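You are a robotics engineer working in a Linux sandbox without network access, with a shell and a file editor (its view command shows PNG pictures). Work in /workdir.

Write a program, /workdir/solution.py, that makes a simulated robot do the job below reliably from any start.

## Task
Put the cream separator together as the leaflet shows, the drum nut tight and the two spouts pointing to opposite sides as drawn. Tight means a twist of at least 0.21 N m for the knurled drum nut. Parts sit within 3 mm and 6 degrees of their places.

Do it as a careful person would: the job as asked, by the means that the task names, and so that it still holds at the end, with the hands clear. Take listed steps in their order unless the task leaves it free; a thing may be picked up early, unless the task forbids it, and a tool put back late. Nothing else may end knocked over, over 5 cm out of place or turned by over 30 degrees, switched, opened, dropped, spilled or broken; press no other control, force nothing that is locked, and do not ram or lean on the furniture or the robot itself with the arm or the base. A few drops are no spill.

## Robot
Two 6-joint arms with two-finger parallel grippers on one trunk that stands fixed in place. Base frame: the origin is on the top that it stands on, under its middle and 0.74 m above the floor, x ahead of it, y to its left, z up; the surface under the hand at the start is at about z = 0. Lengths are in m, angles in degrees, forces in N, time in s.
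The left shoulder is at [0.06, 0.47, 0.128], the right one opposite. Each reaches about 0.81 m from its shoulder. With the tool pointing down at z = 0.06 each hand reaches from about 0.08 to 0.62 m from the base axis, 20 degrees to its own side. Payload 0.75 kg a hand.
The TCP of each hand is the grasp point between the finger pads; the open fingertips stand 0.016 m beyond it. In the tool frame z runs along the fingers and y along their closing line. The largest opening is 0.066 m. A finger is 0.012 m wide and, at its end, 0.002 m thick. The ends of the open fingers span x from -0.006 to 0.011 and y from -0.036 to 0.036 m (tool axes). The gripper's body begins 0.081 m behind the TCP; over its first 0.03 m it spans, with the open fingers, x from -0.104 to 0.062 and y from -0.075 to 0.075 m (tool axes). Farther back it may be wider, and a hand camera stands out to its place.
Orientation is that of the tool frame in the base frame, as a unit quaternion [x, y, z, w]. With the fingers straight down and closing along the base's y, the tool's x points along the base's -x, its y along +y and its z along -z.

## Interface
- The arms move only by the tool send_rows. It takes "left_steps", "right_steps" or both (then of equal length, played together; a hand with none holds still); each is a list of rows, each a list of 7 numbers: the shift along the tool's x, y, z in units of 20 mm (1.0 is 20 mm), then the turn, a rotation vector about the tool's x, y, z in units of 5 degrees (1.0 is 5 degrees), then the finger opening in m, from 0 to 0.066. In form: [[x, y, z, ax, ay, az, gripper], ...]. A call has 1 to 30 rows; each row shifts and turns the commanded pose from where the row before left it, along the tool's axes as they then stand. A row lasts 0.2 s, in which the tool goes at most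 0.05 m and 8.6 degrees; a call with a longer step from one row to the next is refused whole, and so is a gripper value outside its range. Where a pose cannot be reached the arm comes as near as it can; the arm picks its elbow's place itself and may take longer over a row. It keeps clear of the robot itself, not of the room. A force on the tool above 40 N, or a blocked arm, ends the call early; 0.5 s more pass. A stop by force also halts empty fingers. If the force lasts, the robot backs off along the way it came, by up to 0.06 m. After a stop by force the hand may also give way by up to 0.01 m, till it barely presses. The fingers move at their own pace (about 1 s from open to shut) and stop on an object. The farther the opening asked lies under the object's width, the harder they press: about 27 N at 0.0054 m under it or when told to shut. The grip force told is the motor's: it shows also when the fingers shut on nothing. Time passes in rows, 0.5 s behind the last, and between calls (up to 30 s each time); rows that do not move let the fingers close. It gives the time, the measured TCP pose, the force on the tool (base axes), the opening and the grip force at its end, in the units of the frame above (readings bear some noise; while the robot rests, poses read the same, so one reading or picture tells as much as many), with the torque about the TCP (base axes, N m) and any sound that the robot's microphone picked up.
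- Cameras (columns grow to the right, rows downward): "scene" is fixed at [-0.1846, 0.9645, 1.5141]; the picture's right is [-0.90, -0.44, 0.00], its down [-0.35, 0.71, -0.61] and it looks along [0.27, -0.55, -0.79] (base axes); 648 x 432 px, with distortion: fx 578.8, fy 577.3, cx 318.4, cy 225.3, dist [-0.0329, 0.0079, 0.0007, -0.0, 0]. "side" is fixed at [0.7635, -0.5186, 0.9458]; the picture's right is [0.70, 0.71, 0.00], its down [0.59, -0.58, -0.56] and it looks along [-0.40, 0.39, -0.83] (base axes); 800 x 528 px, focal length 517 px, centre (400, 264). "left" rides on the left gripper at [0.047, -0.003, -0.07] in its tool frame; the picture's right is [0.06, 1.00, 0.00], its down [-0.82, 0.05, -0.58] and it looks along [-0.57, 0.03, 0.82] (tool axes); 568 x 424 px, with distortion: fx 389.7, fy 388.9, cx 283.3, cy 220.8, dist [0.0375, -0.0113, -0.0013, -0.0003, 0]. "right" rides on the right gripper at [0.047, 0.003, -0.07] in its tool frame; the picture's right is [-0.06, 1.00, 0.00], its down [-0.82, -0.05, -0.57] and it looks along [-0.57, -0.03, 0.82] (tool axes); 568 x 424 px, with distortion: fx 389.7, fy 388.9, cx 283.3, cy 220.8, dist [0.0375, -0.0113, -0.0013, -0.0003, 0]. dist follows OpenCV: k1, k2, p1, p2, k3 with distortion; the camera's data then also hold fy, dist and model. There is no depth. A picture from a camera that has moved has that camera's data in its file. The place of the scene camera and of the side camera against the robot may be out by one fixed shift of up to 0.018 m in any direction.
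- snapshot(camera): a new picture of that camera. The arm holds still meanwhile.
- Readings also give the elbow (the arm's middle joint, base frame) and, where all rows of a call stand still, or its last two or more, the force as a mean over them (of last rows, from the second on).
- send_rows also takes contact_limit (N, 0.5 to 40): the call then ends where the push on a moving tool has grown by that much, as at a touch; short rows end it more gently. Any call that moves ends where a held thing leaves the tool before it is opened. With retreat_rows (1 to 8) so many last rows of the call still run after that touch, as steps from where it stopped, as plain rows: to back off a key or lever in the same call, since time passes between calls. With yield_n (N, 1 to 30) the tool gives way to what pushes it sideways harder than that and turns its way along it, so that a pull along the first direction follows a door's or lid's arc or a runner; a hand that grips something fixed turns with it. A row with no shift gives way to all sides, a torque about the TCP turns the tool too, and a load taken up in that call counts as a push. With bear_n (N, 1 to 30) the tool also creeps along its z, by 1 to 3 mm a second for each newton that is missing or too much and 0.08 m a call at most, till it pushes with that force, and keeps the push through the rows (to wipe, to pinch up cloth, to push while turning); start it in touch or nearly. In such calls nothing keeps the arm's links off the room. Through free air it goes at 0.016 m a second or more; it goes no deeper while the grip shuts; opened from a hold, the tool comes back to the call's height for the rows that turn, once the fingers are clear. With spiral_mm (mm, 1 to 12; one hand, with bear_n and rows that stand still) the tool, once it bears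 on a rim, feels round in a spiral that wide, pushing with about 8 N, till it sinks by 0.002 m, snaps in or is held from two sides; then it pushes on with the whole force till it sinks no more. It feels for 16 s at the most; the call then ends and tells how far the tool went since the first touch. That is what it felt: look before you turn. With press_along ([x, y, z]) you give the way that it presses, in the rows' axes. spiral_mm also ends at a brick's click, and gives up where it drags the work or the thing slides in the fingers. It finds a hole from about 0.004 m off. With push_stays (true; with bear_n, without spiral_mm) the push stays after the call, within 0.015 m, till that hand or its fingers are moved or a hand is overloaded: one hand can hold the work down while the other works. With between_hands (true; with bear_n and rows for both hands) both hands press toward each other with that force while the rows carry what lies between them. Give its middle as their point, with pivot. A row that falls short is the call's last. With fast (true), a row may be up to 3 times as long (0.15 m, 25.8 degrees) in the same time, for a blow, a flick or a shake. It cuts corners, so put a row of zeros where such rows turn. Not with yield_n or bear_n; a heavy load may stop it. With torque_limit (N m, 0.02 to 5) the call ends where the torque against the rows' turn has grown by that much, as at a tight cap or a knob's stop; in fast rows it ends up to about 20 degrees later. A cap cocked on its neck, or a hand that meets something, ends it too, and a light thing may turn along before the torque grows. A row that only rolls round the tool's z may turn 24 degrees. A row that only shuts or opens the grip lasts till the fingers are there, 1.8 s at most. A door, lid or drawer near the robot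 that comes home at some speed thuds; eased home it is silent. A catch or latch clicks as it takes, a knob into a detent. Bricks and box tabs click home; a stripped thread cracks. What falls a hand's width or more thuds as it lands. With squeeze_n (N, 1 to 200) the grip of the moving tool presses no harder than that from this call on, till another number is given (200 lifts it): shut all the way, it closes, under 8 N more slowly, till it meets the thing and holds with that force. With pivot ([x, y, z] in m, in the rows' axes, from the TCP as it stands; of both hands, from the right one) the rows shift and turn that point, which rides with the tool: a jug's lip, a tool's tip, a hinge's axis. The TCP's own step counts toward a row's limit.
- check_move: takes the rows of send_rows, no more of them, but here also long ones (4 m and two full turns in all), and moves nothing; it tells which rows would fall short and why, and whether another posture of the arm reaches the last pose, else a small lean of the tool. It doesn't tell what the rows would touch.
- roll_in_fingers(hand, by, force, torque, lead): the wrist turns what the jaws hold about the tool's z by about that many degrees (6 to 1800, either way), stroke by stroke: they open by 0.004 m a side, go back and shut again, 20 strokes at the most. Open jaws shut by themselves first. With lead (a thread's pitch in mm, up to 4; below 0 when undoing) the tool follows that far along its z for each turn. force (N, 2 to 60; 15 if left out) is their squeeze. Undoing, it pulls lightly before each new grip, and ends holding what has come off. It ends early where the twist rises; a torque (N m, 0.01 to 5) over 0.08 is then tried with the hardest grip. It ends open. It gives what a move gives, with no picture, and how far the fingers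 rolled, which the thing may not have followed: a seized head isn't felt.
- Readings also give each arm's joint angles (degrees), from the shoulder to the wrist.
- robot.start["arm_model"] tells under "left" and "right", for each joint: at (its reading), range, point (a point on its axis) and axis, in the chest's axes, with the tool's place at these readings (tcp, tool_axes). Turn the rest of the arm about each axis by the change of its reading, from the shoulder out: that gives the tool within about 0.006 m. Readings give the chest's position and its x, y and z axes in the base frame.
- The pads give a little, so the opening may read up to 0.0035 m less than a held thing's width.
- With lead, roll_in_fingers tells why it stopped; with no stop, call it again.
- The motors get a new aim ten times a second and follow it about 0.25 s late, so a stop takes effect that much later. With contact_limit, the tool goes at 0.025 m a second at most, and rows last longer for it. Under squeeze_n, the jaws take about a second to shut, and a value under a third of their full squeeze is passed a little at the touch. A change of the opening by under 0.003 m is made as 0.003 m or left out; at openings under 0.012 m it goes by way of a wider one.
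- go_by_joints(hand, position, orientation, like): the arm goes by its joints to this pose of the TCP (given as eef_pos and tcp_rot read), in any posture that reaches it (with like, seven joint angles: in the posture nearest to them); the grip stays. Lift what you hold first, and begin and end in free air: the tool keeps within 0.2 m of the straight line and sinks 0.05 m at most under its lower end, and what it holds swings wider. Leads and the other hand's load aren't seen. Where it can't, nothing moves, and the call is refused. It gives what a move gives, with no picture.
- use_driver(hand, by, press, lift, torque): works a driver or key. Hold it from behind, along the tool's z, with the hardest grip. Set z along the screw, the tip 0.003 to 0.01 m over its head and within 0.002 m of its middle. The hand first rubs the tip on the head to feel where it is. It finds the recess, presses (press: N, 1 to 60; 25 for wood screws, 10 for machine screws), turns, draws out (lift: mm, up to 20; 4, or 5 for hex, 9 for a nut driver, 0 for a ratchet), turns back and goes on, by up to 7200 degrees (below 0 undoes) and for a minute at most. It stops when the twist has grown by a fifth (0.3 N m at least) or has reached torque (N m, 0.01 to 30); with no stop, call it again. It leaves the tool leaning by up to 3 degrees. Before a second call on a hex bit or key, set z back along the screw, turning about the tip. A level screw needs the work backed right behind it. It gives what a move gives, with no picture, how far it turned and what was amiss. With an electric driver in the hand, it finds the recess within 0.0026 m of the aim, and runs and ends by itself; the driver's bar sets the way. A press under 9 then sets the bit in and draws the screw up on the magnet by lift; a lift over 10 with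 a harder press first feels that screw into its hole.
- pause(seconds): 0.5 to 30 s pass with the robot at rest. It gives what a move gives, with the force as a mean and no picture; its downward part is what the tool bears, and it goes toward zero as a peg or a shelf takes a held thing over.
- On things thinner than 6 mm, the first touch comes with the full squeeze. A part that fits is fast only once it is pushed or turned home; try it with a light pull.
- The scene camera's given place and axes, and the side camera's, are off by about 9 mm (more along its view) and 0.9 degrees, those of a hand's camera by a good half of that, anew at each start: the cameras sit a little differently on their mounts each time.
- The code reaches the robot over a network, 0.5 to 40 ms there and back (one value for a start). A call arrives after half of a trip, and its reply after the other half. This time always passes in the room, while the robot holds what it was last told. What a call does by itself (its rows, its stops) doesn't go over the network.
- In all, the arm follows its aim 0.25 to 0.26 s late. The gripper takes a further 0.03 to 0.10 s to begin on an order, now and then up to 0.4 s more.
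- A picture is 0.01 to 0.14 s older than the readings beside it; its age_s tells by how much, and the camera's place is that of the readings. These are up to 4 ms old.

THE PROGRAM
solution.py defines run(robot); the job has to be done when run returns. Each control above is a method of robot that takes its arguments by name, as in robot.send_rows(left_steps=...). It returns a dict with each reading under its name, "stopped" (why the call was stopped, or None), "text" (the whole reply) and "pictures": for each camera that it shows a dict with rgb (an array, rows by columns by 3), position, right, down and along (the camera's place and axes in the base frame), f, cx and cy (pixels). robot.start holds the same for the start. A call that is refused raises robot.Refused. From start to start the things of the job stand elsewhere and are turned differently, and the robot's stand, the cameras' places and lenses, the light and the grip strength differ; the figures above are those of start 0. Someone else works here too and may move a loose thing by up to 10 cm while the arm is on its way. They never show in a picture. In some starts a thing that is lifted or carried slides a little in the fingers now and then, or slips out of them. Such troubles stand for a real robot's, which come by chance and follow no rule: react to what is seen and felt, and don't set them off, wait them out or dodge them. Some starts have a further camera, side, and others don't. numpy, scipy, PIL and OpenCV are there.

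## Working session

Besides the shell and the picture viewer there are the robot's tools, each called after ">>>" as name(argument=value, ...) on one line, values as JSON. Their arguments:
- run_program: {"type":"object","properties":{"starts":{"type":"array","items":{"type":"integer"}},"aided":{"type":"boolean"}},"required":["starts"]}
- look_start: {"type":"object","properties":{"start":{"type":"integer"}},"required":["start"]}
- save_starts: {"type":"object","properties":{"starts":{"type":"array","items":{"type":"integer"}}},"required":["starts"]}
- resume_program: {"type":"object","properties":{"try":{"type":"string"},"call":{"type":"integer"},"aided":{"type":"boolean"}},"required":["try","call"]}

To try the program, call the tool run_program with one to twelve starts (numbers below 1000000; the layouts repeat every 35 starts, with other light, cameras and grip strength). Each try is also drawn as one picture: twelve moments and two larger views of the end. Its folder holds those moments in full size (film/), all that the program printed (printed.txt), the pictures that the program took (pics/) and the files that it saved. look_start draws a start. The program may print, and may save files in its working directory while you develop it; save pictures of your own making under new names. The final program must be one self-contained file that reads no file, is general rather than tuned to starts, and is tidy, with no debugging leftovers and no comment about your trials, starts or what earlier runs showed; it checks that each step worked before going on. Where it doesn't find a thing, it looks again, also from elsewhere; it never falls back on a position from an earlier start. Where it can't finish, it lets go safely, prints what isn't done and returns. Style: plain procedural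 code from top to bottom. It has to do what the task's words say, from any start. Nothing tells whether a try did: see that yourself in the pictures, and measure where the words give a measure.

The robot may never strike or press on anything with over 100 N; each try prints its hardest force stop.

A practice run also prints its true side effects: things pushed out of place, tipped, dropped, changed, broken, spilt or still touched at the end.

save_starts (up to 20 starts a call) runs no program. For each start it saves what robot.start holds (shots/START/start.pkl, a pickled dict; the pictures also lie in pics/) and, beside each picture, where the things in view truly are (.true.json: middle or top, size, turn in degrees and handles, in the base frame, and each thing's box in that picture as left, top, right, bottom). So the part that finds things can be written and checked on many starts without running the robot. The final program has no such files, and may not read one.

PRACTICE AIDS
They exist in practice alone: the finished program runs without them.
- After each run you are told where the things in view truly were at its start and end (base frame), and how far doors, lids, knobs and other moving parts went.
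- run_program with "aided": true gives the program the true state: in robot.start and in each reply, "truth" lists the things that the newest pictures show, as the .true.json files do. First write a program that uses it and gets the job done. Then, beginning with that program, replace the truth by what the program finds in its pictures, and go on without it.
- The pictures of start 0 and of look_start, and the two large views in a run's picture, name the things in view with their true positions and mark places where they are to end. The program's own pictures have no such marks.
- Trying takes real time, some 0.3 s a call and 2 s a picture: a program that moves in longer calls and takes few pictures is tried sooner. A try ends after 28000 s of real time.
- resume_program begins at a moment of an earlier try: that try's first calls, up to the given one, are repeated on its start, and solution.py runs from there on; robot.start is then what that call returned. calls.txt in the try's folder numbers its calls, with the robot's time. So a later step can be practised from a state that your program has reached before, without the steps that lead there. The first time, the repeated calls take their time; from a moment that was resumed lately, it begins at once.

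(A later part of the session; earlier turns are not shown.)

```bash
cd /workdir && cat src/10_head.py src/20_shapes.py src/35_room.py src/90_main.py
```

```text
"""Puts the cream separator together.

All parts are found and measured by fitting their outlines in the pictures of the hand cameras.
The same fits calibrate the arms. Lengths are in mm and angles in radians unless a name or a
comment says otherwise; a pose is a 4 x 4 matrix.
"""
from types import SimpleNamespace as Record

import cv2
import numpy as np
from scipy.sparse.csgraph import dijkstra
from scipy.spatial import cKDTree
from scipy.spatial.transform import Rotation

DEG = np.pi / 180
X, Y, Z = np.eye(3)
HANDS = ("left", "right")


class Mishap(Exception):
    """Something did not go as meant; the step in hand is begun again."""


# ---------------------------------------------------------------------------------------------
# Poses and kinematics

SHOULDER = {"left": np.array([60.0, 470.0, 128.0]), "right": np.array([60.0, -470.0, 128.0])}
JOINT_SIGNS = {"left": np.array([-1, 1, 1, -1, 1, -1]), "right": np.ones(6)}
UPPER_ARM = np.array([60.0, 0.0, 300.0])
FOREARM = 300.0
WRIST_TO_TOOL = 199.7
JOINT_RANGE = np.array([[-170, -100, 16, -165, 12, -170], [170, 67, 172, 165, 123, 170]]) * DEG


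def frame(position=(0, 0, 0), rotation=np.eye(3)):
    pose = np.eye(4)
    pose[:3, :3], pose[:3, 3] = rotation, position
    return pose


def turn(vector):
    """The rotation matrix of a rotation vector."""
    return cv2.Rodrigues(np.array(vector, float))[0]


def turn_between(start, end):
    """The rotation vector, in outer axes, that takes one pose's axes to another's."""
    return Rotation.from_matrix(end[:3, :3] @ start[:3, :3].T).as_rotvec()


def moved(pose, shift=(0, 0, 0), spin=(0, 0, 0)):
    """The pose shifted, and turned about its own origin, both in outer axes."""
    return frame(pose[:3, 3] + shift, turn(spin) @ pose[:3, :3])


def raised(pose, height):
    return moved(pose, height * Z)


def turned_about(pose, centre, spin):
    return frame(centre, turn(spin)) @ frame(-centre) @ pose


def carry(pose, points):
    return points @ pose[:3, :3].T + pose[:3, 3]


def local(pose, points):
    return (points - pose[:3, 3]) @ pose[:3, :3]


def invert(pose):
    return np.linalg.inv(pose)


def length(vectors):
    return np.linalg.norm(vectors, axis=-1)


def unit(vectors):
    return vectors / np.maximum(length(vectors), 1e-12)[..., None]


def wrap(angle):
    return (angle + np.pi) % (2 * np.pi) - np.pi


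def yaw_of(pose):
    return np.arctan2(pose[1, 0] - pose[0, 1], pose[0, 0] + pose[1, 1])


def lean_of(pose):
    return np.arccos(np.clip(pose[2, 2], -1, 1))


def aligned(pose, other):
    """The pose moved onto the origin and z axis of another, without a turn about that axis."""
    axis = np.cross(pose[:3, 2], other[:3, 2])
    angle = np.arctan2(length(axis), pose[:3, 2] @ other[:3, 2])
    return frame(other[:3, 3], turn(unit(axis) * angle) @ pose[:3, :3])


def pointing(yaw, tilt):
    """Tool axes with a level closing line and the fingers tilted from straight down toward yaw."""
    return turn(yaw * Z) @ turn((np.pi - tilt) * Y)


def grid(*axes):
    return np.stack(np.meshgrid(*axes, indexing="ij"), -1).reshape(-1, len(axes)).astype(float)


def span(half, step):
    count = int(round(half / step))
    return np.arange(-count, count + 1) * step


def chain(hand, q):
    """The tool's pose at these joint angles, each joint's axis, and a point on each axis."""
    waist = turn(q[0] * Z)
    upper = waist @ turn(q[1] * Y)
    fore = upper @ turn(q[2] * Y)
    rolled = fore @ turn(q[3] * Z)
    tool = rolled @ turn(q[4] * Y) @ turn(q[5] * Z)
    shoulder = SHOULDER[hand]
    elbow = shoulder + upper @ UPPER_ARM
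    wrist = elbow + FOREARM * fore[:, 2]
    axes = np.array([Z, waist[:, 1], waist[:, 1], fore[:, 2], rolled[:, 1], tool[:, 2]])
    points = np.array([shoulder, shoulder, elbow, wrist, wrist, wrist])
    return frame(wrist + WRIST_TO_TOOL * tool[:, 2], tool), axes, points


def unchain(hand, pose):
    """The joint angles for a tool pose, elbow up; None where the arm is too short."""
    wrist = pose[:3, 3] - WRIST_TO_TOOL * pose[:3, 2] - SHOULDER[hand]
    upper, crook = length(UPPER_ARM), np.arctan2(UPPER_ARM[0], UPPER_ARM[2])
    cosine = (wrist @ wrist - upper ** 2 - FOREARM ** 2) / (2 * upper * FOREARM)
    if abs(cosine) > 1:
        return None
    bend = np.arccos(cosine)
    waist = np.arctan2(wrist[1], wrist[0])
    rise = (np.arctan2(length(wrist[:2]), wrist[2])
            - np.arctan2(FOREARM * np.sin(bend), upper + FOREARM * cosine))
    rest = (turn(waist * Z) @ turn((rise + bend) * Y)).T @ pose[:3, :3]
    return np.array([waist, rise - crook, bend + crook, np.arctan2(rest[1, 2], rest[0, 2]),
                     np.arccos(np.clip(rest[2, 2], -1, 1)), np.arctan2(rest[2, 1], -rest[2, 0])])


def true_joints(arm):
    return arm.read + arm.offsets


def tool_pose(arm, q=None):
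    """Where the tool truly is, by the arm's calibration."""
    return arm.stand @ chain(arm.hand, true_joints(arm) if q is None else q)[0]


def joints_for(arm, pose):
    """The true joint angles that put the tool at this pose; None if they are out of range."""
    q = unchain(arm.hand, invert(arm.stand) @ pose)
    return q if q is not None and joint_room(arm, q) > 0 else None


def joint_room(arm, q):
    """How far the nearest joint is from the end of its range."""
    read = q - arm.offsets
    return min((read - JOINT_RANGE[0]).min(), (JOINT_RANGE[1] - read).min(), q[2] - 24 * DEG, read[2] - 22 * DEG)


def read_pose(reading, hand):
    return frame(1000 * np.array(reading[hand + "_eef_pos"]),
                 Rotation.from_quat(reading[hand + "_tcp_rot"]).as_matrix())


def read_joints(reading, hand):
    """The joint readings, made finer with the help of the pose reading."""
    q = np.array(reading[hand + "_joint angles"])[[0, 1, 3, 4, 5, 6]] * DEG * JOINT_SIGNS[hand]
    pose, axes, points = chain(hand, q)
    told = read_pose(reading, hand)
    rows = np.vstack([np.cross(axes, pose[:3, 3] - points).T, axes.T * 900, np.eye(6) * 1200])
    gaps = np.r_[told[:3, 3] - pose[:3, 3], turn_between(pose, told) * 900, np.zeros(6)]
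    return q + np.linalg.lstsq(rows * np.r_[[10] * 3, [1] * 9][:, None],
                               gaps * np.r_[[10] * 3, [1] * 9], rcond=None)[0]


# ---------------------------------------------------------------------------------------------
# Shapes: a profile (radius, height) that is turned about the z axis, or straight edges

def shape(colour, profile=(), faint=(), edges=(), box=None, rest=0.0):
    """faint: profile corners that make no edge in a picture; box: the low and high corner of
    what stands out from the profile; rest: the height at which it is laid out."""
    profile = np.array(profile, float).reshape(-1, 2)
    radius, height = profile.max(0, initial=0)
    closed = np.vstack([profile, profile[-1:] * [1, 0], profile[:1]])
    return Record(colour=colour, profile=profile, closed=closed, faint=faint, rest=rest, radius=radius, height=height,
                  edges=np.array(edges, float).reshape(-1, 2, 3), distances=None,
                  box=None if box is None else np.array(box, float))


def polyline(*corners):
    return list(zip(corners, corners[1:]))


def mirrored(edges):
    return edges + [[(x, -y, z) for x, y, z in edge] for edge in edges]


def arc(radius, height, start, end, centre=(0, 0)):
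    return polyline(*[(centre[0] + radius * np.cos(angle), centre[1] + radius * np.sin(angle), height)
                      for angle in np.linspace(start, end, 7) * DEG])


def finger_corners(opening):
    """The outline of the finger on the tool's +y side, as its hand's camera sees it."""
    corners = np.array([[15.0, 15.1, -15], [8.8, 1.55, 16.1], [8.8, 0.05, 16.1], [-1.0, -0.1, 15.9],
                        [-17.85, 4.6, -30]])
    return corners + Y * opening / 2


SHAPES = {
    "base": shape("red", [(72.1, 0), (72.1, 6), (70.1, 8), (62, 8), (53, 65), (46.6, 65), (46.6, 70),
                          (44.8, 72), (42, 72), (42.1, 65), (14, 65), (14, 67), (0, 67)], faint=(7, 10)),
    "bottom": shape("white", [(10, 0), (10, 15), (32, 15), (32, 21), (26, 21), (25, 24), (7, 24), (7, 87),
                              (5.8, 87), (5.8, 97), (5, 97), (5, 100), (0, 100)], faint=(0, 1, 8, 9, 10)),
    "seal": shape("black", [(30, 0), (30, 4), (26.3, 4), (26.3, 0), (30, 0)], faint=(4,), rest=16),
    "distributor": shape("white", [(25, 0), (25, 1.8), (13.4, 15.4), (10, 15.3), (10, 53), (9.4, 54),
                                   (7.3, 54), (7.3, 0)], faint=(5,)),
    "disc": shape("white", [(25.5, 0), (25.5, 1.7), (13.85, 15), (10.5, 15), (10.5, 11.7), (13.85, 11.7),
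                            (24.5, 0.1)], faint=(4, 6), rest=20.7),
    "top disc": shape("yellow", [(25.5, 0), (25.5, 1.7), (13.8, 14.5), (13.8, 23.1), (10.45, 23.1),
                                 (10.45, 11.7), (13.8, 11.7), (24.5, 0.1)], faint=(5, 7), rest=20.7),
    "hood": shape("white", [(31.05, 0), (31.05, 37), (18, 52), (18, 62), (7.4, 62), (7.4, 58), (14, 58), (14, 51),
                            (27.2, 36), (27.2, 0)], faint=(5, 6, 7, 8)),
    "nut": shape("yellow", [(16, 0), (16, 14), (6.25, 14), (6.25, 0)]),
    "skim spout": shape("blue", [(51, 0), (51, 60), (46.9, 60), (46.5, 65.5), (44.9, 67), (43.3, 66.9),
                                 (43.5, 55.5), (47, 55), (47.2, 38.4), (36, 38.4), (36, 35.5)],
                        box=[(50, -9, 26), (117, 9, 49)]),
    "cream spout": shape("yellow", [(51, 0), (51, 46), (46.9, 46), (46.5, 51.5), (44.9, 53), (43.3, 52.9),
                                    (43.5, 41.5), (47, 41), (47.2, 24.4), (36, 24.4), (36, 21.5)],
                         box=[(50, -9, 10), (117, 9, 35)]),
    "chamber": shape("white", [(51, 0), (51, 38), (48.5, 38), (47, 36.5), (47, 12), (24.5, 12), (24.5, 19),
                               (22.5, 19), (21.5, 18), (21.5, 12), (0, 12)]),
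    "float": shape("orange", [(20, 0), (20, 9.8), (8, 9.8), (8, 22.8), (7, 24), (0, 24)]),
    "bowl": shape("white", [(46.5, 0), (46.5, 8), (85.9, 35.3), (85.9, 72.1), (82.3, 72.1), (82.3, 35.4),
                            (48, 10.1), (11, 10.1), (11, 28), (7.4, 28), (6, 26.5), (6, 10)], faint=(0, 1, 11)),
    "tap": shape("black", [(5.5, 0), (5.5, 59.6), (11, 59.6), (11, 82), (9, 84), (0, 84)], faint=(1,)),
    "holder": shape("white", [(26, 0), (26.1, 5.3), (10.9, 7), (11.1, 27.6), (6.1, 27.6), (6, 5)], faint=(5,)),
    "peg": shape("blue", [(14, 0), (14, 22), (10, 36), (0, 36)]),
    "seal stand": shape("white", [(50, 0), (50, 6), (40, 16), (0, 16)]),
    "arm foot": shape("black", [(110, 0), (110, 20), (60, 20), (60, 150), (0, 150)]),
    "pole": shape("black", [(52, 0), (52, 90), (25, 90), (25, 600), (0, 600)]),
    "leaflet": shape("white", box=[(0, -212, 0), (170, 212, 305)]),
}

# Edges that tell how a thing is turned about its axis
LEAFLET_LEAN = turn(27 * DEG * Y)
MARKS = {
    "base": mirrored(arc(3.8, 11, 0, 360, (47.1, 47.1)) + arc(3.8, 11, 0, 360, (-47.1, 47.1))),
    "bottom": (polyline(*[(10.8 * x, 10.8 * y, 0) for x, y in ((1, 1), (-1, 1), (-1, -1), (1, -1), (1, 1))])
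               + mirrored([[(x, 10.8, z), (x, 10.8, z + 5)] for x in (-10.8, 10.8) for z in (0, 2, 4, 6, 8, 10)])),
    "skim spout": mirrored([[(53, y, 48), (115, y, 38)] for y in (6.3, 8.9)]),
    "cream spout": mirrored([[(53, y, 34), (115, y, 22)] for y in (6.3, 8.9)]),
    "seal": mirrored([[(-33, y, 0), (33, y, 0)] for y in (14.5, 21.7)]
                     + polyline((-36, 0, -10), (-36, 40, -10), (36, 40, -10), (36, 0, -10))),
    "leaflet": mirrored(polyline((0, 0, 2), (0, 210, 2), LEAFLET_LEAN @ (0, 210, 290))),
}


# ---------------------------------------------------------------------------------------------
# Keeping clear of things

TIPS = np.array([3.9, 0.0, 16.0])      # the middle between the fingertips, in the tool's frame
FAR = 40.0                             # wider gaps all count the same
HAND_BOXES = np.array([[(-22, -76, -108), (24, 76, -81)], [(24, -12, -92), (64, 12, -66)],
                       [(-106, -32, -145), (-22, 32, -83)], [(-40, -35, -230), (35, 35, -108)]], float)


def box_points(box, step=16):
    points = grid(*[np.linspace(low, high, int((high - low) / step) + 2) for low, high in box.T])
    return points[((points == box[0]) | (points == box[1])).any(1)]


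def hand_points(opening, tips=True):
    """Points all over the hand, in the tool's frame."""
    points = [box_points(box) for box in HAND_BOXES]
    for back in (0, 6) * tips + (12, 18, 25, 33, 42, 52, 62, 74, 86):
        flare = min(back, 60)
        across = np.linspace(-1 - 0.37 * flare, 8.8 + 0.2 * flare + 10 * (back > 50), 3 + back // 25)
        faces = opening / 2 + np.array([0.1 * flare, 1.5 + 0.433 * flare])
        points.append(grid(across, np.r_[faces, -faces], [TIPS[2] - back]))
    return np.vstack(points)


def shape_points(form):
    """Points all over a shape, in its own frame."""
    points = [] if form.box is None else [box_points(form.box, 12)]
    for start, end in zip(form.profile, form.profile[1:]):
        for r, z in np.linspace(start, end, int(length(end - start) / 15) + 1, endpoint=False):
            angles = np.linspace(0, 2 * np.pi, int(r / 2.2) + 5)
            points.append(np.c_[r * np.cos(angles), r * np.sin(angles), np.full(len(angles), z)])
    return np.vstack(points)


def load_points(arm):
    """Points all over the hand and what it holds."""
    points = hand_points(arm.width if arm.held else max(arm.opening, arm.width))
    return np.vstack([points, carry(arm.hold, shape_points(arm.held.shape))]) if arm.held else points


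def gaps_to(thing, points):
    """How far each point is from a thing."""
    form, own = thing.shape, local(thing.pose, points)
    gaps = np.full(points.shape[:-1], FAR)
    if len(form.profile):
        if form.distances is None:
            free = np.ones((int(2 * (form.height + 2 * FAR)), int(2 * (form.radius + FAR))), np.uint8)
            cv2.fillPoly(free, [np.round(2 * (form.closed + [0, FAR])).astype(np.int32)], 0)
            form.distances = cv2.distanceTransform(free, cv2.DIST_L2, 5) / 2
        rows, columns = form.distances.shape
        gaps = form.distances[np.clip(2 * (own[..., 2] + FAR) + 0.5, 0, rows - 1).astype(int),
                              np.minimum(2 * np.hypot(own[..., 0], own[..., 1]) + 0.5, columns - 1).astype(int)]
    if form.box is not None:
        gaps = np.minimum(gaps, length(own - np.clip(own, *form.box)))
    return gaps


def present(w, *but):
    return [thing for thing in w.things if thing.state != "gone" and not any(thing is other for other in but)]


def other_arm(w, arm):
    return w.arms[HANDS[1 - HANDS.index(arm.hand)]]


def arm_points(arm, q, cloud):
    """Points all over the forearm, and those of a cloud that rides with the tool."""
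    tool, axes, joints = chain(arm.hand, q)
    sides = 35 * np.array([axes[2], np.cross(axes[2], axes[3])])
    forearm = np.linspace(joints[2], joints[3], 11)[:, None] + np.vstack([sides, -sides])
    return carry(arm.stand, np.vstack([carry(tool, cloud), forearm.reshape(-1, 3)]))


def room(w, arm, path, cloud, *but):
    """For each of these joint angles, the narrowest gap between the arm and what is around it."""
    points = np.array([arm_points(arm, q, cloud) for q in path])
    low, high = points.min((0, 1)), points.max((0, 1))
    gaps = np.minimum(points[..., 2].min(1) - w.floor, FAR)
    for thing in present(w, arm.held, *but) + w.fixtures:
        form = thing.shape
        middle = carry(thing.pose, Z * form.height / 2)
        if form.box is not None or (length(middle - np.clip(middle, low, high))
                                    < np.hypot(form.radius, form.height / 2) + FAR):
            gaps = np.minimum(gaps, gaps_to(thing, points).min(1) - 5 * (thing.name == "tap"))
    other = other_arm(w, arm)
    if other.held:
        tree = cKDTree(arm_points(other, true_joints(other), load_points(other)))
        gaps = np.minimum(gaps, tree.query(points, distance_upper_bound=2 * FAR)[0].min(1) - 20)
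    return gaps


# ---------------------------------------------------------------------------------------------
# The job

def wake(robot):
    fixtures = [make_thing("pole", frame())] + [make_thing("arm foot", frame(place * [1, 1, 0]))
                                                for place in SHOULDER.values()]
    w = Record(robot=robot, arms={hand: make_arm(hand) for hand in HANDS}, working=None, things=[], views=[],
               fixtures=fixtures, floor=100.0, base=None, leaflet=None, last_seen={}, stack=[], plan=None,
               placed=None, measured=None)
    take_reading(w, robot.start)
    for hand, arm in w.arms.items():
        arm.command = read_pose(robot.start, hand)
        find_mount(arm, robot.start["pictures"][hand])
    return w


def persist(w, action, step):
    """Does something for a step of the leaflet, beginning anew after each mishap or broken fit."""
    for attempt in range(14):
        try:
            if attempt and w.plan:
                back_off(w)
            return action(w, step)
        except (Mishap, ValueError, IndexError) as trouble:
            reason = str(trouble)
    raise Mishap(reason)


def check_spout(w, step):
    point_spout(w, step, next(thing for thing in w.stack if thing.name == step.name))


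def clear_hands(w):
    """Sets down what a hand still holds and takes the hands aside."""
    arm = w.working
    for action in (lambda: w.plan and back_off(w), lambda: arm.held and put_down(w, arm), lambda: park(w, arm)):
        try:
            action()
        except Mishap as mishap:
            print(f"The {arm.hand} hand may not be clear: {mishap}.")


def run(robot):
    w = wake(robot)
    try:
        survey(w)
        for step in STEPS[len(w.stack):]:
            persist(w, do_step, step)
        for step in STEPS[:]:
            if step.yaw is not None:
                persist(w, check_spout, step)
        print("The cream separator is put together.")
    except Mishap as mishap:
        undone = dict.fromkeys(step.name for step in STEPS[len(w.stack):]) or ["the way the spouts point"]
        print(f"Stopped, since {mishap}. Not done: {', '.join(undone)}.")
    if w.working:
        clear_hands(w)
```

```bash
cd /workdir && cat src/40_motion.py src/50_model.py
```

```text
# ---------------------------------------------------------------------------------------------
# Moving the soft arms

WIDE = 66.0
SAG = np.array([0, -0.22, -0.11, -1.0, -0.7, 0]) * DEG        # per N m of weight on the joint
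FRICTION = np.array([0.17, 0.49, 0.82, 0.16, 0.33, 0.23]) * DEG
FRICTION_PER_LOAD = np.array([0, 0.1, -0.09, 0, 0, 0]) * DEG
LEAST_MOVE = np.array([0.05, 0.06, 0.06, 0.1, 0.08, 0.1]) * DEG   # a joint sticks on anything less
ROW_SHIFT, ROW_TURN = 48.0, 8.3 * DEG
MARGIN = 20.0                                                 # the gap that is kept on the way


def make_arm(hand):
    return Record(hand=hand, read=None, width=WIDE, opening=WIDE, command=None, lost=True,
                  goal=None, side=np.zeros(6), trail=np.zeros((2, 6)), twist=0.0,
                  errors=np.zeros(17), offsets=np.zeros(6), stand=np.eye(4),
                  told_mount=None, seen_mount=None, mount=None, mount_quality=-1.0, blank=None,
                  held=None, hold=None, unsure=None)


def take_reading(w, reading):
    for hand, arm in w.arms.items():
        arm.read = read_joints(reading, hand)
        arm.width = 1000 * reading[hand + "_gripper_width"]
        arm.twist = read_pose(reading, hand)[:3, 2] @ reading[hand + "_moment"]
    return reading


def trailing(arm, q):
    """How far each joint's aim has to be ahead of the joint to move it backward and forward."""
    pose, axes, points = chain(arm.hand, q)
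    shoulder, elbow, wrist = points[1:4]
    centres = np.array([(shoulder + elbow) / 2, (elbow + wrist) / 2, wrist + 80 * pose[:3, 2]])
    masses = np.array([0.8, 0.7, 0.8]) * (np.arange(3) >= np.array([[3], [0], [1], [2], [2], [3]]))
    levers = np.einsum("jm,jmk->jk", masses, centres - points[:, None]) / 1000
    load = (np.cross(levers, -9.81 * Z) * axes).sum(1)
    friction = FRICTION + FRICTION_PER_LOAD * np.abs(load)
    return SAG * load + np.array([-friction, friction]) + arm.trail


def renew_aim(w, arm):
    """In free air, sets the arm's aim outright, since rows drift and after a stop it is known only roughly."""
    try:
        take_reading(w, w.robot.go_by_joints(
            hand=arm.hand, position=(arm.command[:3, 3] / 1000).tolist(),
            orientation=Rotation.from_matrix(arm.command[:3, :3]).as_quat().tolist(),
            like=np.insert(arm.read * JOINT_SIGNS[arm.hand] / DEG, 2, 0).tolist()))
        arm.lost, arm.goal = False, None
    except w.robot.Refused:
        pass


def send_poses(w, arm, poses, **options):
    """Sends the arm's aim through these poses."""
    rows, aims = [], [arm.command]
    for pose in poses:
        shift, spin = pose[:3, 3] - aims[-1][:3, 3], turn_between(aims[-1], pose)
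        count = int(max(length(shift) / ROW_SHIFT, length(spin) / ROW_TURN)) + 1
        for _ in range(count):
            axes = aims[-1][:3, :3]
            rows.append(np.r_[shift @ axes / 20 / count, spin @ axes / (5 * DEG) / count,
                              arm.opening / 1000].round(9).tolist())
            aims.append(moved(aims[-1], shift / count, spin / count))
    for first in range(0, len(rows), 30):
        before = chain(arm.hand, arm.read)[0]
        reading = take_reading(w, w.robot.send_rows(**{arm.hand + "_steps": rows[first:first + 30]}, **options))
        now = chain(arm.hand, arm.read)[0]
        if "bear_n" in options:
            aims[-1] = moved(aims[first], now[:3, 3] - before[:3, 3], turn_between(before, now))
            arm.lost, arm.goal = True, None
        elif reading["stopped"]:
            arm.command, arm.lost, arm.goal = now, True, None
            raise Mishap(reading["stopped"].split(";")[0])
    arm.command = aims[-1]


def drive(w, arm, path, free=True):
    """Takes the arm through these true joint angles, aiming ahead by what each joint trails.
    In free air it learns from where the arm ends."""
    if arm.goal is None:
        arm.goal, arm.side = arm.read, np.zeros(6)
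    goals, aims = [arm.goal], []
    for q in path:
        goal = q - arm.offsets
        going = np.abs(goal - arm.goal) > LEAST_MOVE
        arm.goal, arm.side = np.where(going, goal, arm.goal), np.where(going, np.sign(goal - arm.goal), arm.side)
        back, forth = trailing(arm, goal)
        aims.append(goal + (forth + back) / 2 + arm.side * (forth - back) / 2)
        goals.append(arm.goal)
    send_poses(w, arm, [chain(arm.hand, aim)[0] for aim in aims + aims[-1:]])
    if free and not arm.lost:
        ways = np.ptp(goals, axis=0)
        miss = np.clip(goal - arm.read, -DEG, DEG) * (ways > 0)
        arm.trail += np.where([arm.side < 0, arm.side > 0], 0.5, 0.25 if ways.max() > 10 * DEG else 0.0) * miss


def set_fingers(w, arm, opening, squeeze=200):
    arm.opening = opening
    send_poses(w, arm, [arm.command], squeeze_n=squeeze)


def eased(count):
    """Shares of a way for so many rows, with a soft start and end."""
    speeds = np.minimum(np.minimum(np.arange(count) + 0.7, np.arange(count)[::-1] + 0.35), 2)
    return np.cumsum(speeds) / speeds.sum()


def joint_path(arm, start, end):
    """Joint angles from start to end, moving all joints evenly."""
    poses = [tool_pose(arm, q) for q in np.linspace(start, end, 4)]
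    far = sum(max(length(b[:3, 3] - a[:3, 3]) / 36, length(turn_between(a, b)) / (7.4 * DEG))
              for a, b in zip(poses, poses[1:]))
    return [start + (end - start) * share for share in eased(int(far + 2.5))]


def straight_path(arm, start, end, pace):
    """Joint angles along the straight line between two tool poses, at so many mm a row."""
    shift, spin = end[:3, 3] - start[:3, 3], turn_between(start, end)
    far = max(length(shift) / pace, length(spin) / (5 * DEG))
    path = [joints_for(arm, moved(start, shift * share, spin * share)) for share in eased(int(far + 2.2))]
    if any(q is None for q in path):
        raise Mishap("a place is out of reach")
    return path


def glide(w, arm, pose, pace=12.0, free=True):
    """Moves the tool straight to a pose."""
    drive(w, arm, straight_path(arm, tool_pose(arm), pose, pace), free)


def rise(w, arm, pose, height, free=False):
    """Takes the tool straight up to so high above this pose, or as far as the arm reaches."""
    for height in np.arange(height, 3, -3):
        if joints_for(arm, raised(pose, height)) is not None:
            return glide(w, arm, raised(pose, height), 7, free)


def run_up(arm, pose, point, height):
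    """A pose above this one from which all joints come to it in motion, so that none sticks.
    The given point of the tool comes straight down."""
    centre = carry(pose, point)
    outward = unit((centre - SHOULDER[arm.hand]) * [1, 1, 0])
    return raised(turned_about(pose, centre, 1.2 * DEG * outward), height)


def settle(w, arm, pose, point, across, up, tries=5):
    """Comes down to a pose again and again, until a point of the tool is near enough to its place."""
    for attempt in range(tries):
        miss = carry(pose, point) - carry(tool_pose(arm), point)
        if length(miss[:2]) < across * (1 + 0.12 * attempt) and abs(miss[2]) < up:
            return
        start = run_up(arm, pose, point, 9)
        drive(w, arm, straight_path(arm, tool_pose(arm), start, 12) + straight_path(arm, start, pose, 3.5))


def lifted(arm, q, height, reach):
    """Joint angles with the tool at least this high and the wrist at most this far out."""
    pose = chain(arm.hand, q)[0]
    pose[2, 3] = max(pose[2, 3], height)
    wrist = pose[:3, 3] - WRIST_TO_TOOL * pose[:3, 2] - SHOULDER[arm.hand]
    reach = min(reach, np.sqrt(max(588 ** 2 - wrist[2] ** 2, 100)))
    pose[:2, 3] -= unit(wrist[:2]) * max(length(wrist[:2]) - reach, 0)
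    q = unchain(arm.hand, pose)
    return np.clip(q, *(JOINT_RANGE + arm.offsets + np.array([[3], [-3]]) * DEG))


def waypoints(arm, q):
    """Joint angles to pass on a way from or to these: higher, nearer to the shoulder, or aside."""
    pose = tool_pose(arm, q)
    shifts = np.vstack([grid((-80, 0, 80), (-80, 0, 80), (5, 50)), grid((-35, 0, 35), (-35, 0, 35), [20]),
                        np.outer((-50, -110, -170), pose[:3, 2])])
    aside = [joints_for(arm, moved(pose, shift)) for shift in shifts]
    return ([lifted(arm, q, *limits) for limits in grid((110, 160, 210, 260, 320, 380), (600, 400, 280))]
            + [q for q in aside if q is not None and joint_room(arm, q) > 3 * DEG])


def clear_way(w, arm, start, goal):
    """The shortest path that keeps the margin to everything, or most of it. Near its ends the
    gap may be as narrow as it is there."""
    cloud = load_points(arm)
    stops = np.array([start, goal, *np.unique(np.round(waypoints(arm, start) + waypoints(arm, goal), 3), axis=0)])
    places, ends = np.array([tool_pose(arm, q)[:3, 3] for q in stops]), room(w, arm, stops[:2], cloud)

    def margins(path):
        ways = length(np.array([tool_pose(arm, q)[:3, 3] for q in path])[:, None] - places[:2])
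        return room(w, arm, path, cloud) / np.clip((0.7 * ends + 0.2 * ways).min(1), 1, MARGIN)

    rows = 2.5 + np.maximum(length(places[:, None] - places) / 36, np.abs(stops[:, None] - stops).max(2) / (7 * DEG))
    kept, checked = np.minimum.outer(*[np.r_[1, margins(stops[1:])]] * 2), set()
    for least in (1, 0.7, 0.4):
        while (onward := dijkstra(rows * (kept >= least), indices=1, return_predecessors=True)[1])[0] >= 0:
            legs = [(0, onward[0])]
            while legs[-1][1] != 1:
                legs.append((legs[-1][1], onward[legs[-1][1]]))
            for a, b in set(legs) - checked:
                kept[a, b] = kept[b, a] = margins(np.linspace(stops[a], stops[b], int(2 * rows[a, b]))[1:]).min()
                checked.add((a, b))
            if all(kept[leg] >= least for leg in legs):
                return [q for a, b in legs for q in joint_path(arm, stops[a], stops[b])]
    raise Mishap("there is no clear way")


def travel(w, arm, pose):
    """Takes the tool to a pose, clear of everything."""
    if arm.lost:
        renew_aim(w, arm)
    goal = joints_for(arm, pose)
    if goal is None:
        raise Mishap("a place is out of reach")
    drive(w, arm, clear_way(w, arm, true_joints(arm), goal))


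def around_shoulder(arm, bearing, reach, height, yaw=0.0, tilt=0.0):
    return frame(SHOULDER[arm.hand] * [1, 1, 0] + turn(bearing * Z) @ [reach, 0, height],
                 pointing(bearing + yaw, tilt))


def park(w, arm):
    travel(w, arm, around_shoulder(arm, 0, 260, 260))


def take_turn(w, arm):
    """Makes this the arm that works; the other one waits at its own side."""
    if w.working is not None and w.working is not arm:
        park(w, w.working)
    w.working = arm
    return arm


# ---------------------------------------------------------------------------------------------
# Calibrating the arms on what their cameras see

ERROR_SIZES = np.r_[[3 * DEG] * 6, [4.0] * 3, [0.4 * DEG] * 2, [0.3] * 3, [0.2 * DEG] * 3]
PLAY = np.array([0.06, 0.06, 0.08, 0.1, 0.1, 0.1]) * DEG      # what a joint differs from view to view


def find_mount(arm, picture):
    """Measures where the hand's camera sits, from the open fingers in its picture."""
    view = make_view(picture)
    if arm.told_mount is None:
        arm.told_mount = invert(chain(arm.hand, arm.read)[0]) @ view.told
    view.pose = arm.told_mount
    fingers = shape("black", edges=mirrored(polyline(*finger_corners(arm.width))))
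    pose = ranked_poses(view, fingers, [frame(shift) for shift in grid(*[span(16, 8)] * 3)],
                        grid(*[span(4.2, 0.6)] * 3))[0]
    fit = fit_pose(view, fingers, pose, slack=spread(5.0, 0.4 * DEG), widths=(2, 2, 1.5, 1, 1, 1))
    if fit.quality > arm.mount_quality:
        arm.seen_mount = arm.mount = invert(fit.pose) @ arm.told_mount
        arm.mount_quality = fit.quality
        arm.blank = Record(focal=view.focal, centre=view.centre, lens=view.lens, size=view.size,
                           covered=finger_cover(view, arm))


def finger_cover(view, arm):
    """The pixels that the hand's own fingers cover."""
    bare = Record(**{**vars(view), "pose": arm.mount})
    corners = finger_corners(arm.width)
    flare = corners[0] + [[0, 60, -40], [3, 60, -14], [3, 6.3, -14]]
    root = corners[-1] + np.array([[-9, 2.5, -24], [0, 60, -24]])
    cover = np.zeros(view.rgb.shape[:2], np.uint8)
    for side in (1, -1):
        pixels = project(bare, np.vstack([flare, corners, root]) * [1, side, 1])
        cv2.fillPoly(cover, [pixels.round().astype(np.int32)], 1)
    return cv2.dilate(cover, cv2.getStructuringElement(cv2.MORPH_ELLIPSE, (9, 9)))


def hand_view(arm, picture):
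    view = make_view(picture)
    view.arm, view.q = arm, unchain(arm.hand, view.told @ invert(arm.told_mount))
    view.play, view.sightings = np.zeros(6), []
    view.pose, view.covered = camera_pose(view)[0], finger_cover(view, arm)
    return view


def camera_pose(view):
    """Where the camera was by the calibration, and its twist for each of the arm's errors."""
    arm = view.arm
    tool, axes, points = chain(arm.hand, view.q + arm.errors[:6] + view.play)
    tool = arm.stand @ tool
    camera = tool @ arm.mount
    turns = np.vstack([axes @ arm.stand[:3, :3].T, X, Y, tool[:3, :3].T])
    pivots = np.vstack([carry(arm.stand, points), [SHOULDER[arm.hand]] * 2, [camera[:3, 3]] * 3])
    twists = np.zeros((17, 6))
    twists[np.r_[:6, 9:11, 14:17]] = np.c_[np.cross(pivots, turns), turns]
    twists[6:9, :3], twists[11:14, :3] = np.eye(3), tool[:3, :3].T
    return camera, twists


def loosened(weight, ray, across, along):
    """The weight of a measured pose with some more doubt across its ray and, as a share, along it."""
    doubts = spread(across, 0.25 * DEG)
    doubts[:3, :3] += np.outer(ray, ray) * along ** 2
    return np.linalg.solve(np.eye(6) + weight @ doubts, weight)


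def make_sighting(view, thing, fit):
    """A fit as a measurement in the camera's axes, no surer than shapes are known."""
    ray = fit.pose[:3, 3] - view.pose[:3, 3]
    weight = loosened(fit.information, ray, 0.1 + 0.0004 * length(ray), 0.004)
    axes = np.kron(np.eye(2), view.pose[:3, :3])
    return Record(thing=thing, pose=invert(view.pose) @ fit.unbiased, weight=axes.T @ weight @ axes, trust=1.0)


def add_sighting(view, thing, fit):
    view.sightings.append(make_sighting(view, thing, fit))


def calibrate(w, rounds=2):
    """Adjusts the arms' errors and the places of the things that were seen standing."""
    views = [view for view in w.views if view.sightings]
    things = list({id(s.thing): s.thing for view in views for s in view.sightings}.values())
    column = {id(thing): 34 + 2 * index for index, thing in enumerate(things)}
    size = 34 + 2 * len(things)
    prior = np.r_[ERROR_SIZES, ERROR_SIZES, [300.0] * (size - 34)] ** -2
    for _ in range(rounds):
        matrix, pull, plays = np.diag(prior), np.zeros(size), []
        pull[:34] = -prior[:34] * np.r_[w.arms["left"].errors, w.arms["right"].errors]
        for view in views:
            view.pose, twists = camera_pose(view)
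            axes = np.kron(np.eye(2), view.pose[:3, :3])
            used = np.r_[17 * HANDS.index(view.arm.hand) + np.arange(17),
                         [column[id(s.thing)] + k for s in view.sightings for k in (0, 1)]]
            block, force = np.zeros((len(used),) * 2), np.zeros(len(used))
            for index, sighting in enumerate(view.sightings):
                pose = view.pose @ sighting.pose
                gap = np.r_[sighting.thing.pose[:3, 3] - pose[:3, 3], pose[1, 2], -pose[0, 2], 0]
                rows = np.zeros((len(used), 6))
                rows[:17] = twists
                rows[:17, :3] += np.cross(twists[:, 3:], pose[:3, 3])
                rows[17 + 2 * index:19 + 2 * index, :2] = -np.eye(2)
                weight = axes @ sighting.weight @ axes.T
                if view.adjusted:
                    sighting.trust = 1 / (1 + gap @ weight @ gap / 16)
                weighted = rows @ weight * sighting.trust
                block, force = block + weighted @ rows.T, force + weighted @ gap
            play = np.linalg.solve(block[:6, :6] + np.diag(PLAY ** -2),
                                   np.c_[force[:6] - view.play / PLAY ** 2, block[:6]])
            matrix[np.ix_(used, used)] += block - block[:, :6] @ play[:, 1:]
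            pull[used] += force - block[:, :6] @ play[:, 0]
            plays.append((used, play))
        spreads = np.linalg.inv(matrix)
        step = spreads @ pull
        for view, (used, play) in zip(views, plays):
            view.play, view.adjusted = view.play + play[:, 0] - play[:, 1:] @ step[used], True
        for thing in things:
            thing.pose[:2, 3] += step[column[id(thing)]:][:2]
        for index, arm in enumerate(w.arms.values()):
            own = slice(17 * index, 17 * index + 17)
            errors = arm.errors = arm.errors + step[own]
            shoulder = frame(SHOULDER[arm.hand])
            arm.stand = moved(shoulder, errors[6:9], np.r_[errors[9:11], 0]) @ invert(shoulder)
            arm.mount = moved(arm.seen_mount, errors[11:14], errors[14:17])
    w.spreads, w.columns = spreads, column
    for view in w.views:
        view.pose = camera_pose(view)[0]
        view.arm.offsets = view.arm.errors[:6] + view.play


def doubt(w, view, thing):
    """How far a thing may be from where a view should show it, by what the calibration knows."""
    twists = camera_pose(view)[1]
    rows = np.zeros((len(w.spreads), 3))
    rows[17 * HANDS.index(view.arm.hand):][:17] = twists[:, :3] + np.cross(twists[:, 3:], thing.pose[:3, 3])
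    if id(thing) in w.columns:
        rows[w.columns[id(thing)]:][:2, :2] = -np.eye(2)
    return 2 + 2.5 * np.sqrt(np.linalg.eigvalsh(rows.T @ w.spreads @ rows).max())
```

```bash
cd /workdir && cat src/65_looking.py
```

```text
# ---------------------------------------------------------------------------------------------
# Looking around

CAMERA = np.array([47.0, 0.0, -70.0])                         # in the tool's frame
SIGHT = unit(np.array([-0.42, 0.0, 0.9]))                     # from the camera past the fingertips
CELLS = np.array([cell for cell in grid(np.arange(0, 750, 30), np.arange(-660, 601, 30), [25])
                  if 130 < min(length((cell - shoulder)[:2]) for shoulder in SHOULDER.values()) < 700])


def snapshot(w, arm):
    picture = w.robot.snapshot(camera=arm.hand)["pictures"][arm.hand]
    if arm.mount_quality < 0.9 and arm.width > WIDE - 1:
        find_mount(arm, picture)
    for view in w.views:
        view.light = view.directions = view.colours = None
    w.views.append(hand_view(arm, picture))
    return w.views[-1]


def forget_pictures(w):
    for view in w.views:
        view.rgb = view.light = view.directions = view.colours = view.covered = None


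def missing(w):
    """The kinds of things of which not all are known for sure."""
    names = [step.name for step in STEPS] + ["holder"]
    sure = [thing.name for thing in present(w)
            if thing.state != "standing" or (thing.hits > 1.2 and thing.misses < 2)]
    return [name for name in dict.fromkeys(names) if sure.count(name) < names.count(name)]


def forget(w, thing):
    """Notes that a thing has left its place. What it was laid out on stays behind."""
    if thing.state != "standing" or thing.hits > 1.2:
        w.last_seen[thing.name] = thing.pose[:3, 3] * [1, 1, 0]
        if thing.state == "standing" and thing.shape.rest:
            stand = "seal stand" if thing.name == "seal" else "peg"
            w.fixtures.append(make_thing(stand, frame(w.last_seen[thing.name])))
    thing.state = "gone"


def weed(w):
    """Drops the things that were seen by mistake, or twice, or have turned up elsewhere."""
    standing = [thing for thing in present(w, w.base) if thing.state == "standing"]
    for thing in sorted(standing, key=lambda thing: thing.hits):
        kin = [other for other in present(w, thing) if other.name == thing.name]
        surplus = sum(other.hits > 1.2 and not other.misses for other in kin) >= max(
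            sum(step.name == thing.name for step in STEPS), 1)
        if (thing.misses > 1.1 * thing.hits or (surplus and (thing.misses or thing.hits < 1.2))
                or any(other.state == "standing" and overlap(thing, other) for other in kin)):
            forget(w, thing)


def study(w, view, target=None):
    """Measures all that a view shows, looks in it for what is missing, and calibrates the arm.
    Once the survey is over, a missing part is no longer expected on a stand."""
    sight_known(w, view, target)
    calibrate(w)
    weed(w)
    names = [name for name in missing(w) if not (w.leaflet and SHAPES[name].rest)]
    if names:
        sight_new(w, view, names)
        calibrate(w)
    return view


def looking_at(target, axes, distance):
    return frame(target - axes @ (CAMERA + distance * SIGHT), axes)


def bearing_of(arm, place):
    offset = place - SHOULDER[arm.hand]
    return np.arctan2(offset[1], offset[0])


def view_from(w, arm, pose):
    """The view that the open hand would have at this pose; None if it cannot get there."""
    q = joints_for(arm, pose)
    if q is None or joint_room(arm, q) < 3 * DEG or room(w, arm, [q], hand_points(WIDE))[0] < 18:
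        return None
    return Record(**vars(arm.blank), pose=pose @ arm.mount, q=q, arm=arm, tool=pose)


def look_from(w, place):
    """Takes a picture from a place that view_from gave; None if the hand does not get there."""
    try:
        take_turn(w, place.arm).opening = WIDE
        travel(w, place.arm, place.tool)
    except Mishap:
        return None
    return snapshot(w, place.arm)


def look_closely(w, arm, thing, yaw, tilt, level=0.5, back=0.0):
    """Takes a picture of a thing from close by, with the hand turned about like this if it can be.
    The camera aims at this share of the thing's height and stands so much farther back."""
    form, best = thing.shape, (np.inf, None)
    target = carry(thing.pose, Z * form.height * level)
    near = 125 + 1.2 * form.radius + 0.45 * form.height + back
    options = grid(span(180, 30) * DEG, np.arange(-12, 61, 12) * DEG, (0, 40, 100))
    costs = np.abs(options - [0, tilt, 0]) @ [1 / (30 * DEG), 1 / (16 * DEG), 1 / 40]
    for cost, (swing, lean, farther) in sorted(zip(costs, options), key=lambda entry: entry[0]):
        if cost >= best[0]:
            break
        view = view_from(w, arm, looking_at(target, pointing(yaw + swing, lean), near + farther))
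        if view:
            share = visible_edges(view, form, thing.pose, present(w, thing))[2]
            best = min(best, (cost + 12 * max(0.8 - share, 0), view.tool), key=lambda entry: entry[0])
    if best[1] is None:
        raise Mishap(f"the {thing.name} cannot be looked at")
    arm.opening = WIDE
    travel(w, arm, best[1])
    return snapshot(w, arm)


def coverage(w, view):
    """How well a view shows each cell of the table, from 0 to 0.9."""
    eye, shown = view.pose[:3, 3], local(view.pose, CELLS)[:, 2] > 0
    for offset in (22 * X, -22 * X, 22 * Y, -22 * Y):
        shown &= in_sight(view, project(view, CELLS + offset))
    shown[shown] = unhidden(CELLS[shown], eye, [thing for thing in present(w) if thing.shape.height > 50])
    return shown * np.clip((600 - length(CELLS - eye)) / 200, 0, 0.9)


def lookouts(w, arm):
    """Views of the table from all over an arm's reach."""
    inward, views = -np.sign(SHOULDER[arm.hand][1]), []
    for bearing, yaw in grid(np.arange(-45, 91, 15) * inward, (-45, 0, 45)) * DEG:
        for reach, height, tilt in ((190, 220, -22), (260, 250, -12), (350, 260, -8), (440, 240, -6),
                                    (480, 230, 2), (360, 340, 0)):
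            view = view_from(w, arm, around_shoulder(arm, bearing, reach, height, yaw, tilt * DEG))
            if view:
                view.shown = coverage(w, view)
                views.append(view)
    return views


def search(w, found, unseen, limit):
    """Looks over the table, first where most is unseen, until found is true of a view."""
    places = [view for arm in w.arms.values() for view in lookouts(w, arm)]

    def worth(place):
        way = np.abs(place.q - true_joints(place.arm)).max() / (40 * DEG)
        return place.shown @ unseen / (3 + way + 4 * (place.arm is not w.working))

    for _ in range(min(limit, len(places))):
        view = look_from(w, places.pop(int(np.argmax([worth(place) for place in places]))))
        if view and found(study(w, view)):
            return
        unseen = unseen * (1 - coverage(w, view)) if view else unseen
        for thing in present(w):
            if thing.state == "standing" and thing.hits <= 1.2 and not thing.misses:
                unseen[length((CELLS - thing.pose[:3, 3])[:, :2]).argmin()] += 4


def confirmed_pose(w, name, views, fits):
    """Of these fits to the last view, the pose that the first view bears out best, if any."""
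    form, best = SHAPES[name], (0, None)
    for fit in fits:
        if not (convincing(views[-1], form, fit, 0.55) and all_round(fit) and fit.share > 0.45
                and lowest(form, fit.pose) > -9):
            continue
        pose = grounded(views[-1], form, fit.pose)
        back = fit_pose(views[0], form, pose, present(w), spread(2.0, 2 * DEG))
        known = any(length((other.pose - pose)[:3, 3]) < 6 and other.pose[:3, 2] @ pose[:3, 2] > 0.98
                    for other in present(w))
        if convincing(views[0], form, back, 0.5) and length((back.pose - pose)[:3, 3]) < 6 and not known:
            best = max(best, (merit(fit) + merit(back) + 0.05 * pose[2, 2], pose), key=lambda entry: entry[0])
    return best[1]


def sight_fallen(w, view, name):
    """Looks in a view for a part that lies anyhow, and makes sure of it from close by and from another side."""
    form, fits = SHAPES[name], fallen_fits(w, view, name)
    for pose in apart(form, [fit.pose for fit in fits if merit(fit) > 1.15], 2):
        thing, middle = make_thing(name, pose, "loose"), carry(pose, Z * form.height / 2)
        yaw = np.arctan2(*(middle - view.pose[:3, 3])[1::-1])
        yaw += 50 * DEG * np.sign(wrap(bearing_of(view.arm, middle) - yaw))
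        try:
            close = study(w, look_closely(w, view.arm, thing, yaw, 24 * DEG, back=20))
        except Mishap:
            continue
        if name not in missing(w):
            return
        rivals = [locate(close, form, fit.pose, 11, present(w)) for fit in fits
                  if length((fit.pose - pose)[:3, 3]) < 2 * form.radius]
        thing.pose = confirmed_pose(w, name, (view, close), rivals + fallen_fits(w, close, name, middle))
        if thing.pose is not None:
            return w.things.append(thing)


def find_again(w, name, limit):
    """Searches for a part that has fallen or was moved, first around where it was last."""
    def found(view):
        if name in missing(w):
            sight_fallen(w, view, name)
        return name not in missing(w)

    way = length((CELLS - w.last_seen.get(name, MIDDLE))[:, :2])
    search(w, found, 0.02 + np.exp(-(way / 110) ** 2), limit)


def find_base(w, arm, guess):
    """Looks at the base from three sides, which gives the arm its first calibration. Until then
    the hand aims by where its own pictures show red."""
    seen, options = [], grid(span(48, 12), (6, 14, 22, 30)) * DEG
    for attempt in range(16):
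        if guess is None:
            guess = MIDDLE + [-40 * (attempt // 6), 120 * np.sin(2 * attempt), 0]
        side = np.array([(0, 22), (48, 6), (-48, 6)][(attempt + len(seen)) // 2 % 3]) * DEG
        poses = [looking_at(guess + 40 * Z, pointing(bearing_of(arm, guess) + swing, tilt), 255)
                 for swing, tilt in options[np.argsort(length(options - side))]]
        place = next(filter(None, (view_from(w, arm, pose) for pose in poses)), None)
        view = place and look_from(w, place)
        guess = view and red_place(view)
        fit = guess is not None and sight_base(view, guess)
        if fit:
            if w.base is None:
                w.base = make_thing("base", upright(fit.pose, SHAPES["base"]), "seated")
                w.things.append(w.base)
            add_sighting(view, w.base, fit)
            calibrate(w, 3)
            seen, guess = seen + [view], w.base.pose[:3, 3]
        if len(seen) == 3:
            break
    if len(seen) < 2:
        raise Mishap(f"the {arm.hand} hand does not find the base")
    for view in seen:
        study(w, view)


def survey(w):
    """Calibrates both arms and finds the base, the leaflet and the parts."""
    for arm in w.arms.values():
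        travel(w, arm, around_shoulder(arm, arm.read[0], 260, 260))
        park(w, arm)
    guess = red_place(make_view(w.robot.snapshot(camera="scene")["pictures"]["scene"]))
    for arm in w.arms.values():
        find_base(w, arm, w.base.pose[:3, 3] if w.base else guess)
    unseen = np.prod([1 - coverage(w, view) for view in w.views], axis=0)
    search(w, lambda view: not set(missing(w)) - {"holder"}, unseen, 24)
    for thing in present(w):
        if thing.name in MARKS and thing.name != "bottom":
            find_yaw(w, thing, [view for view in w.views if sighting_of(view, thing)])
    w.leaflet, w.floor = find_leaflet(w, w.views), 0.0
    w.fixtures.append(w.leaflet)
    forget_pictures(w)
```

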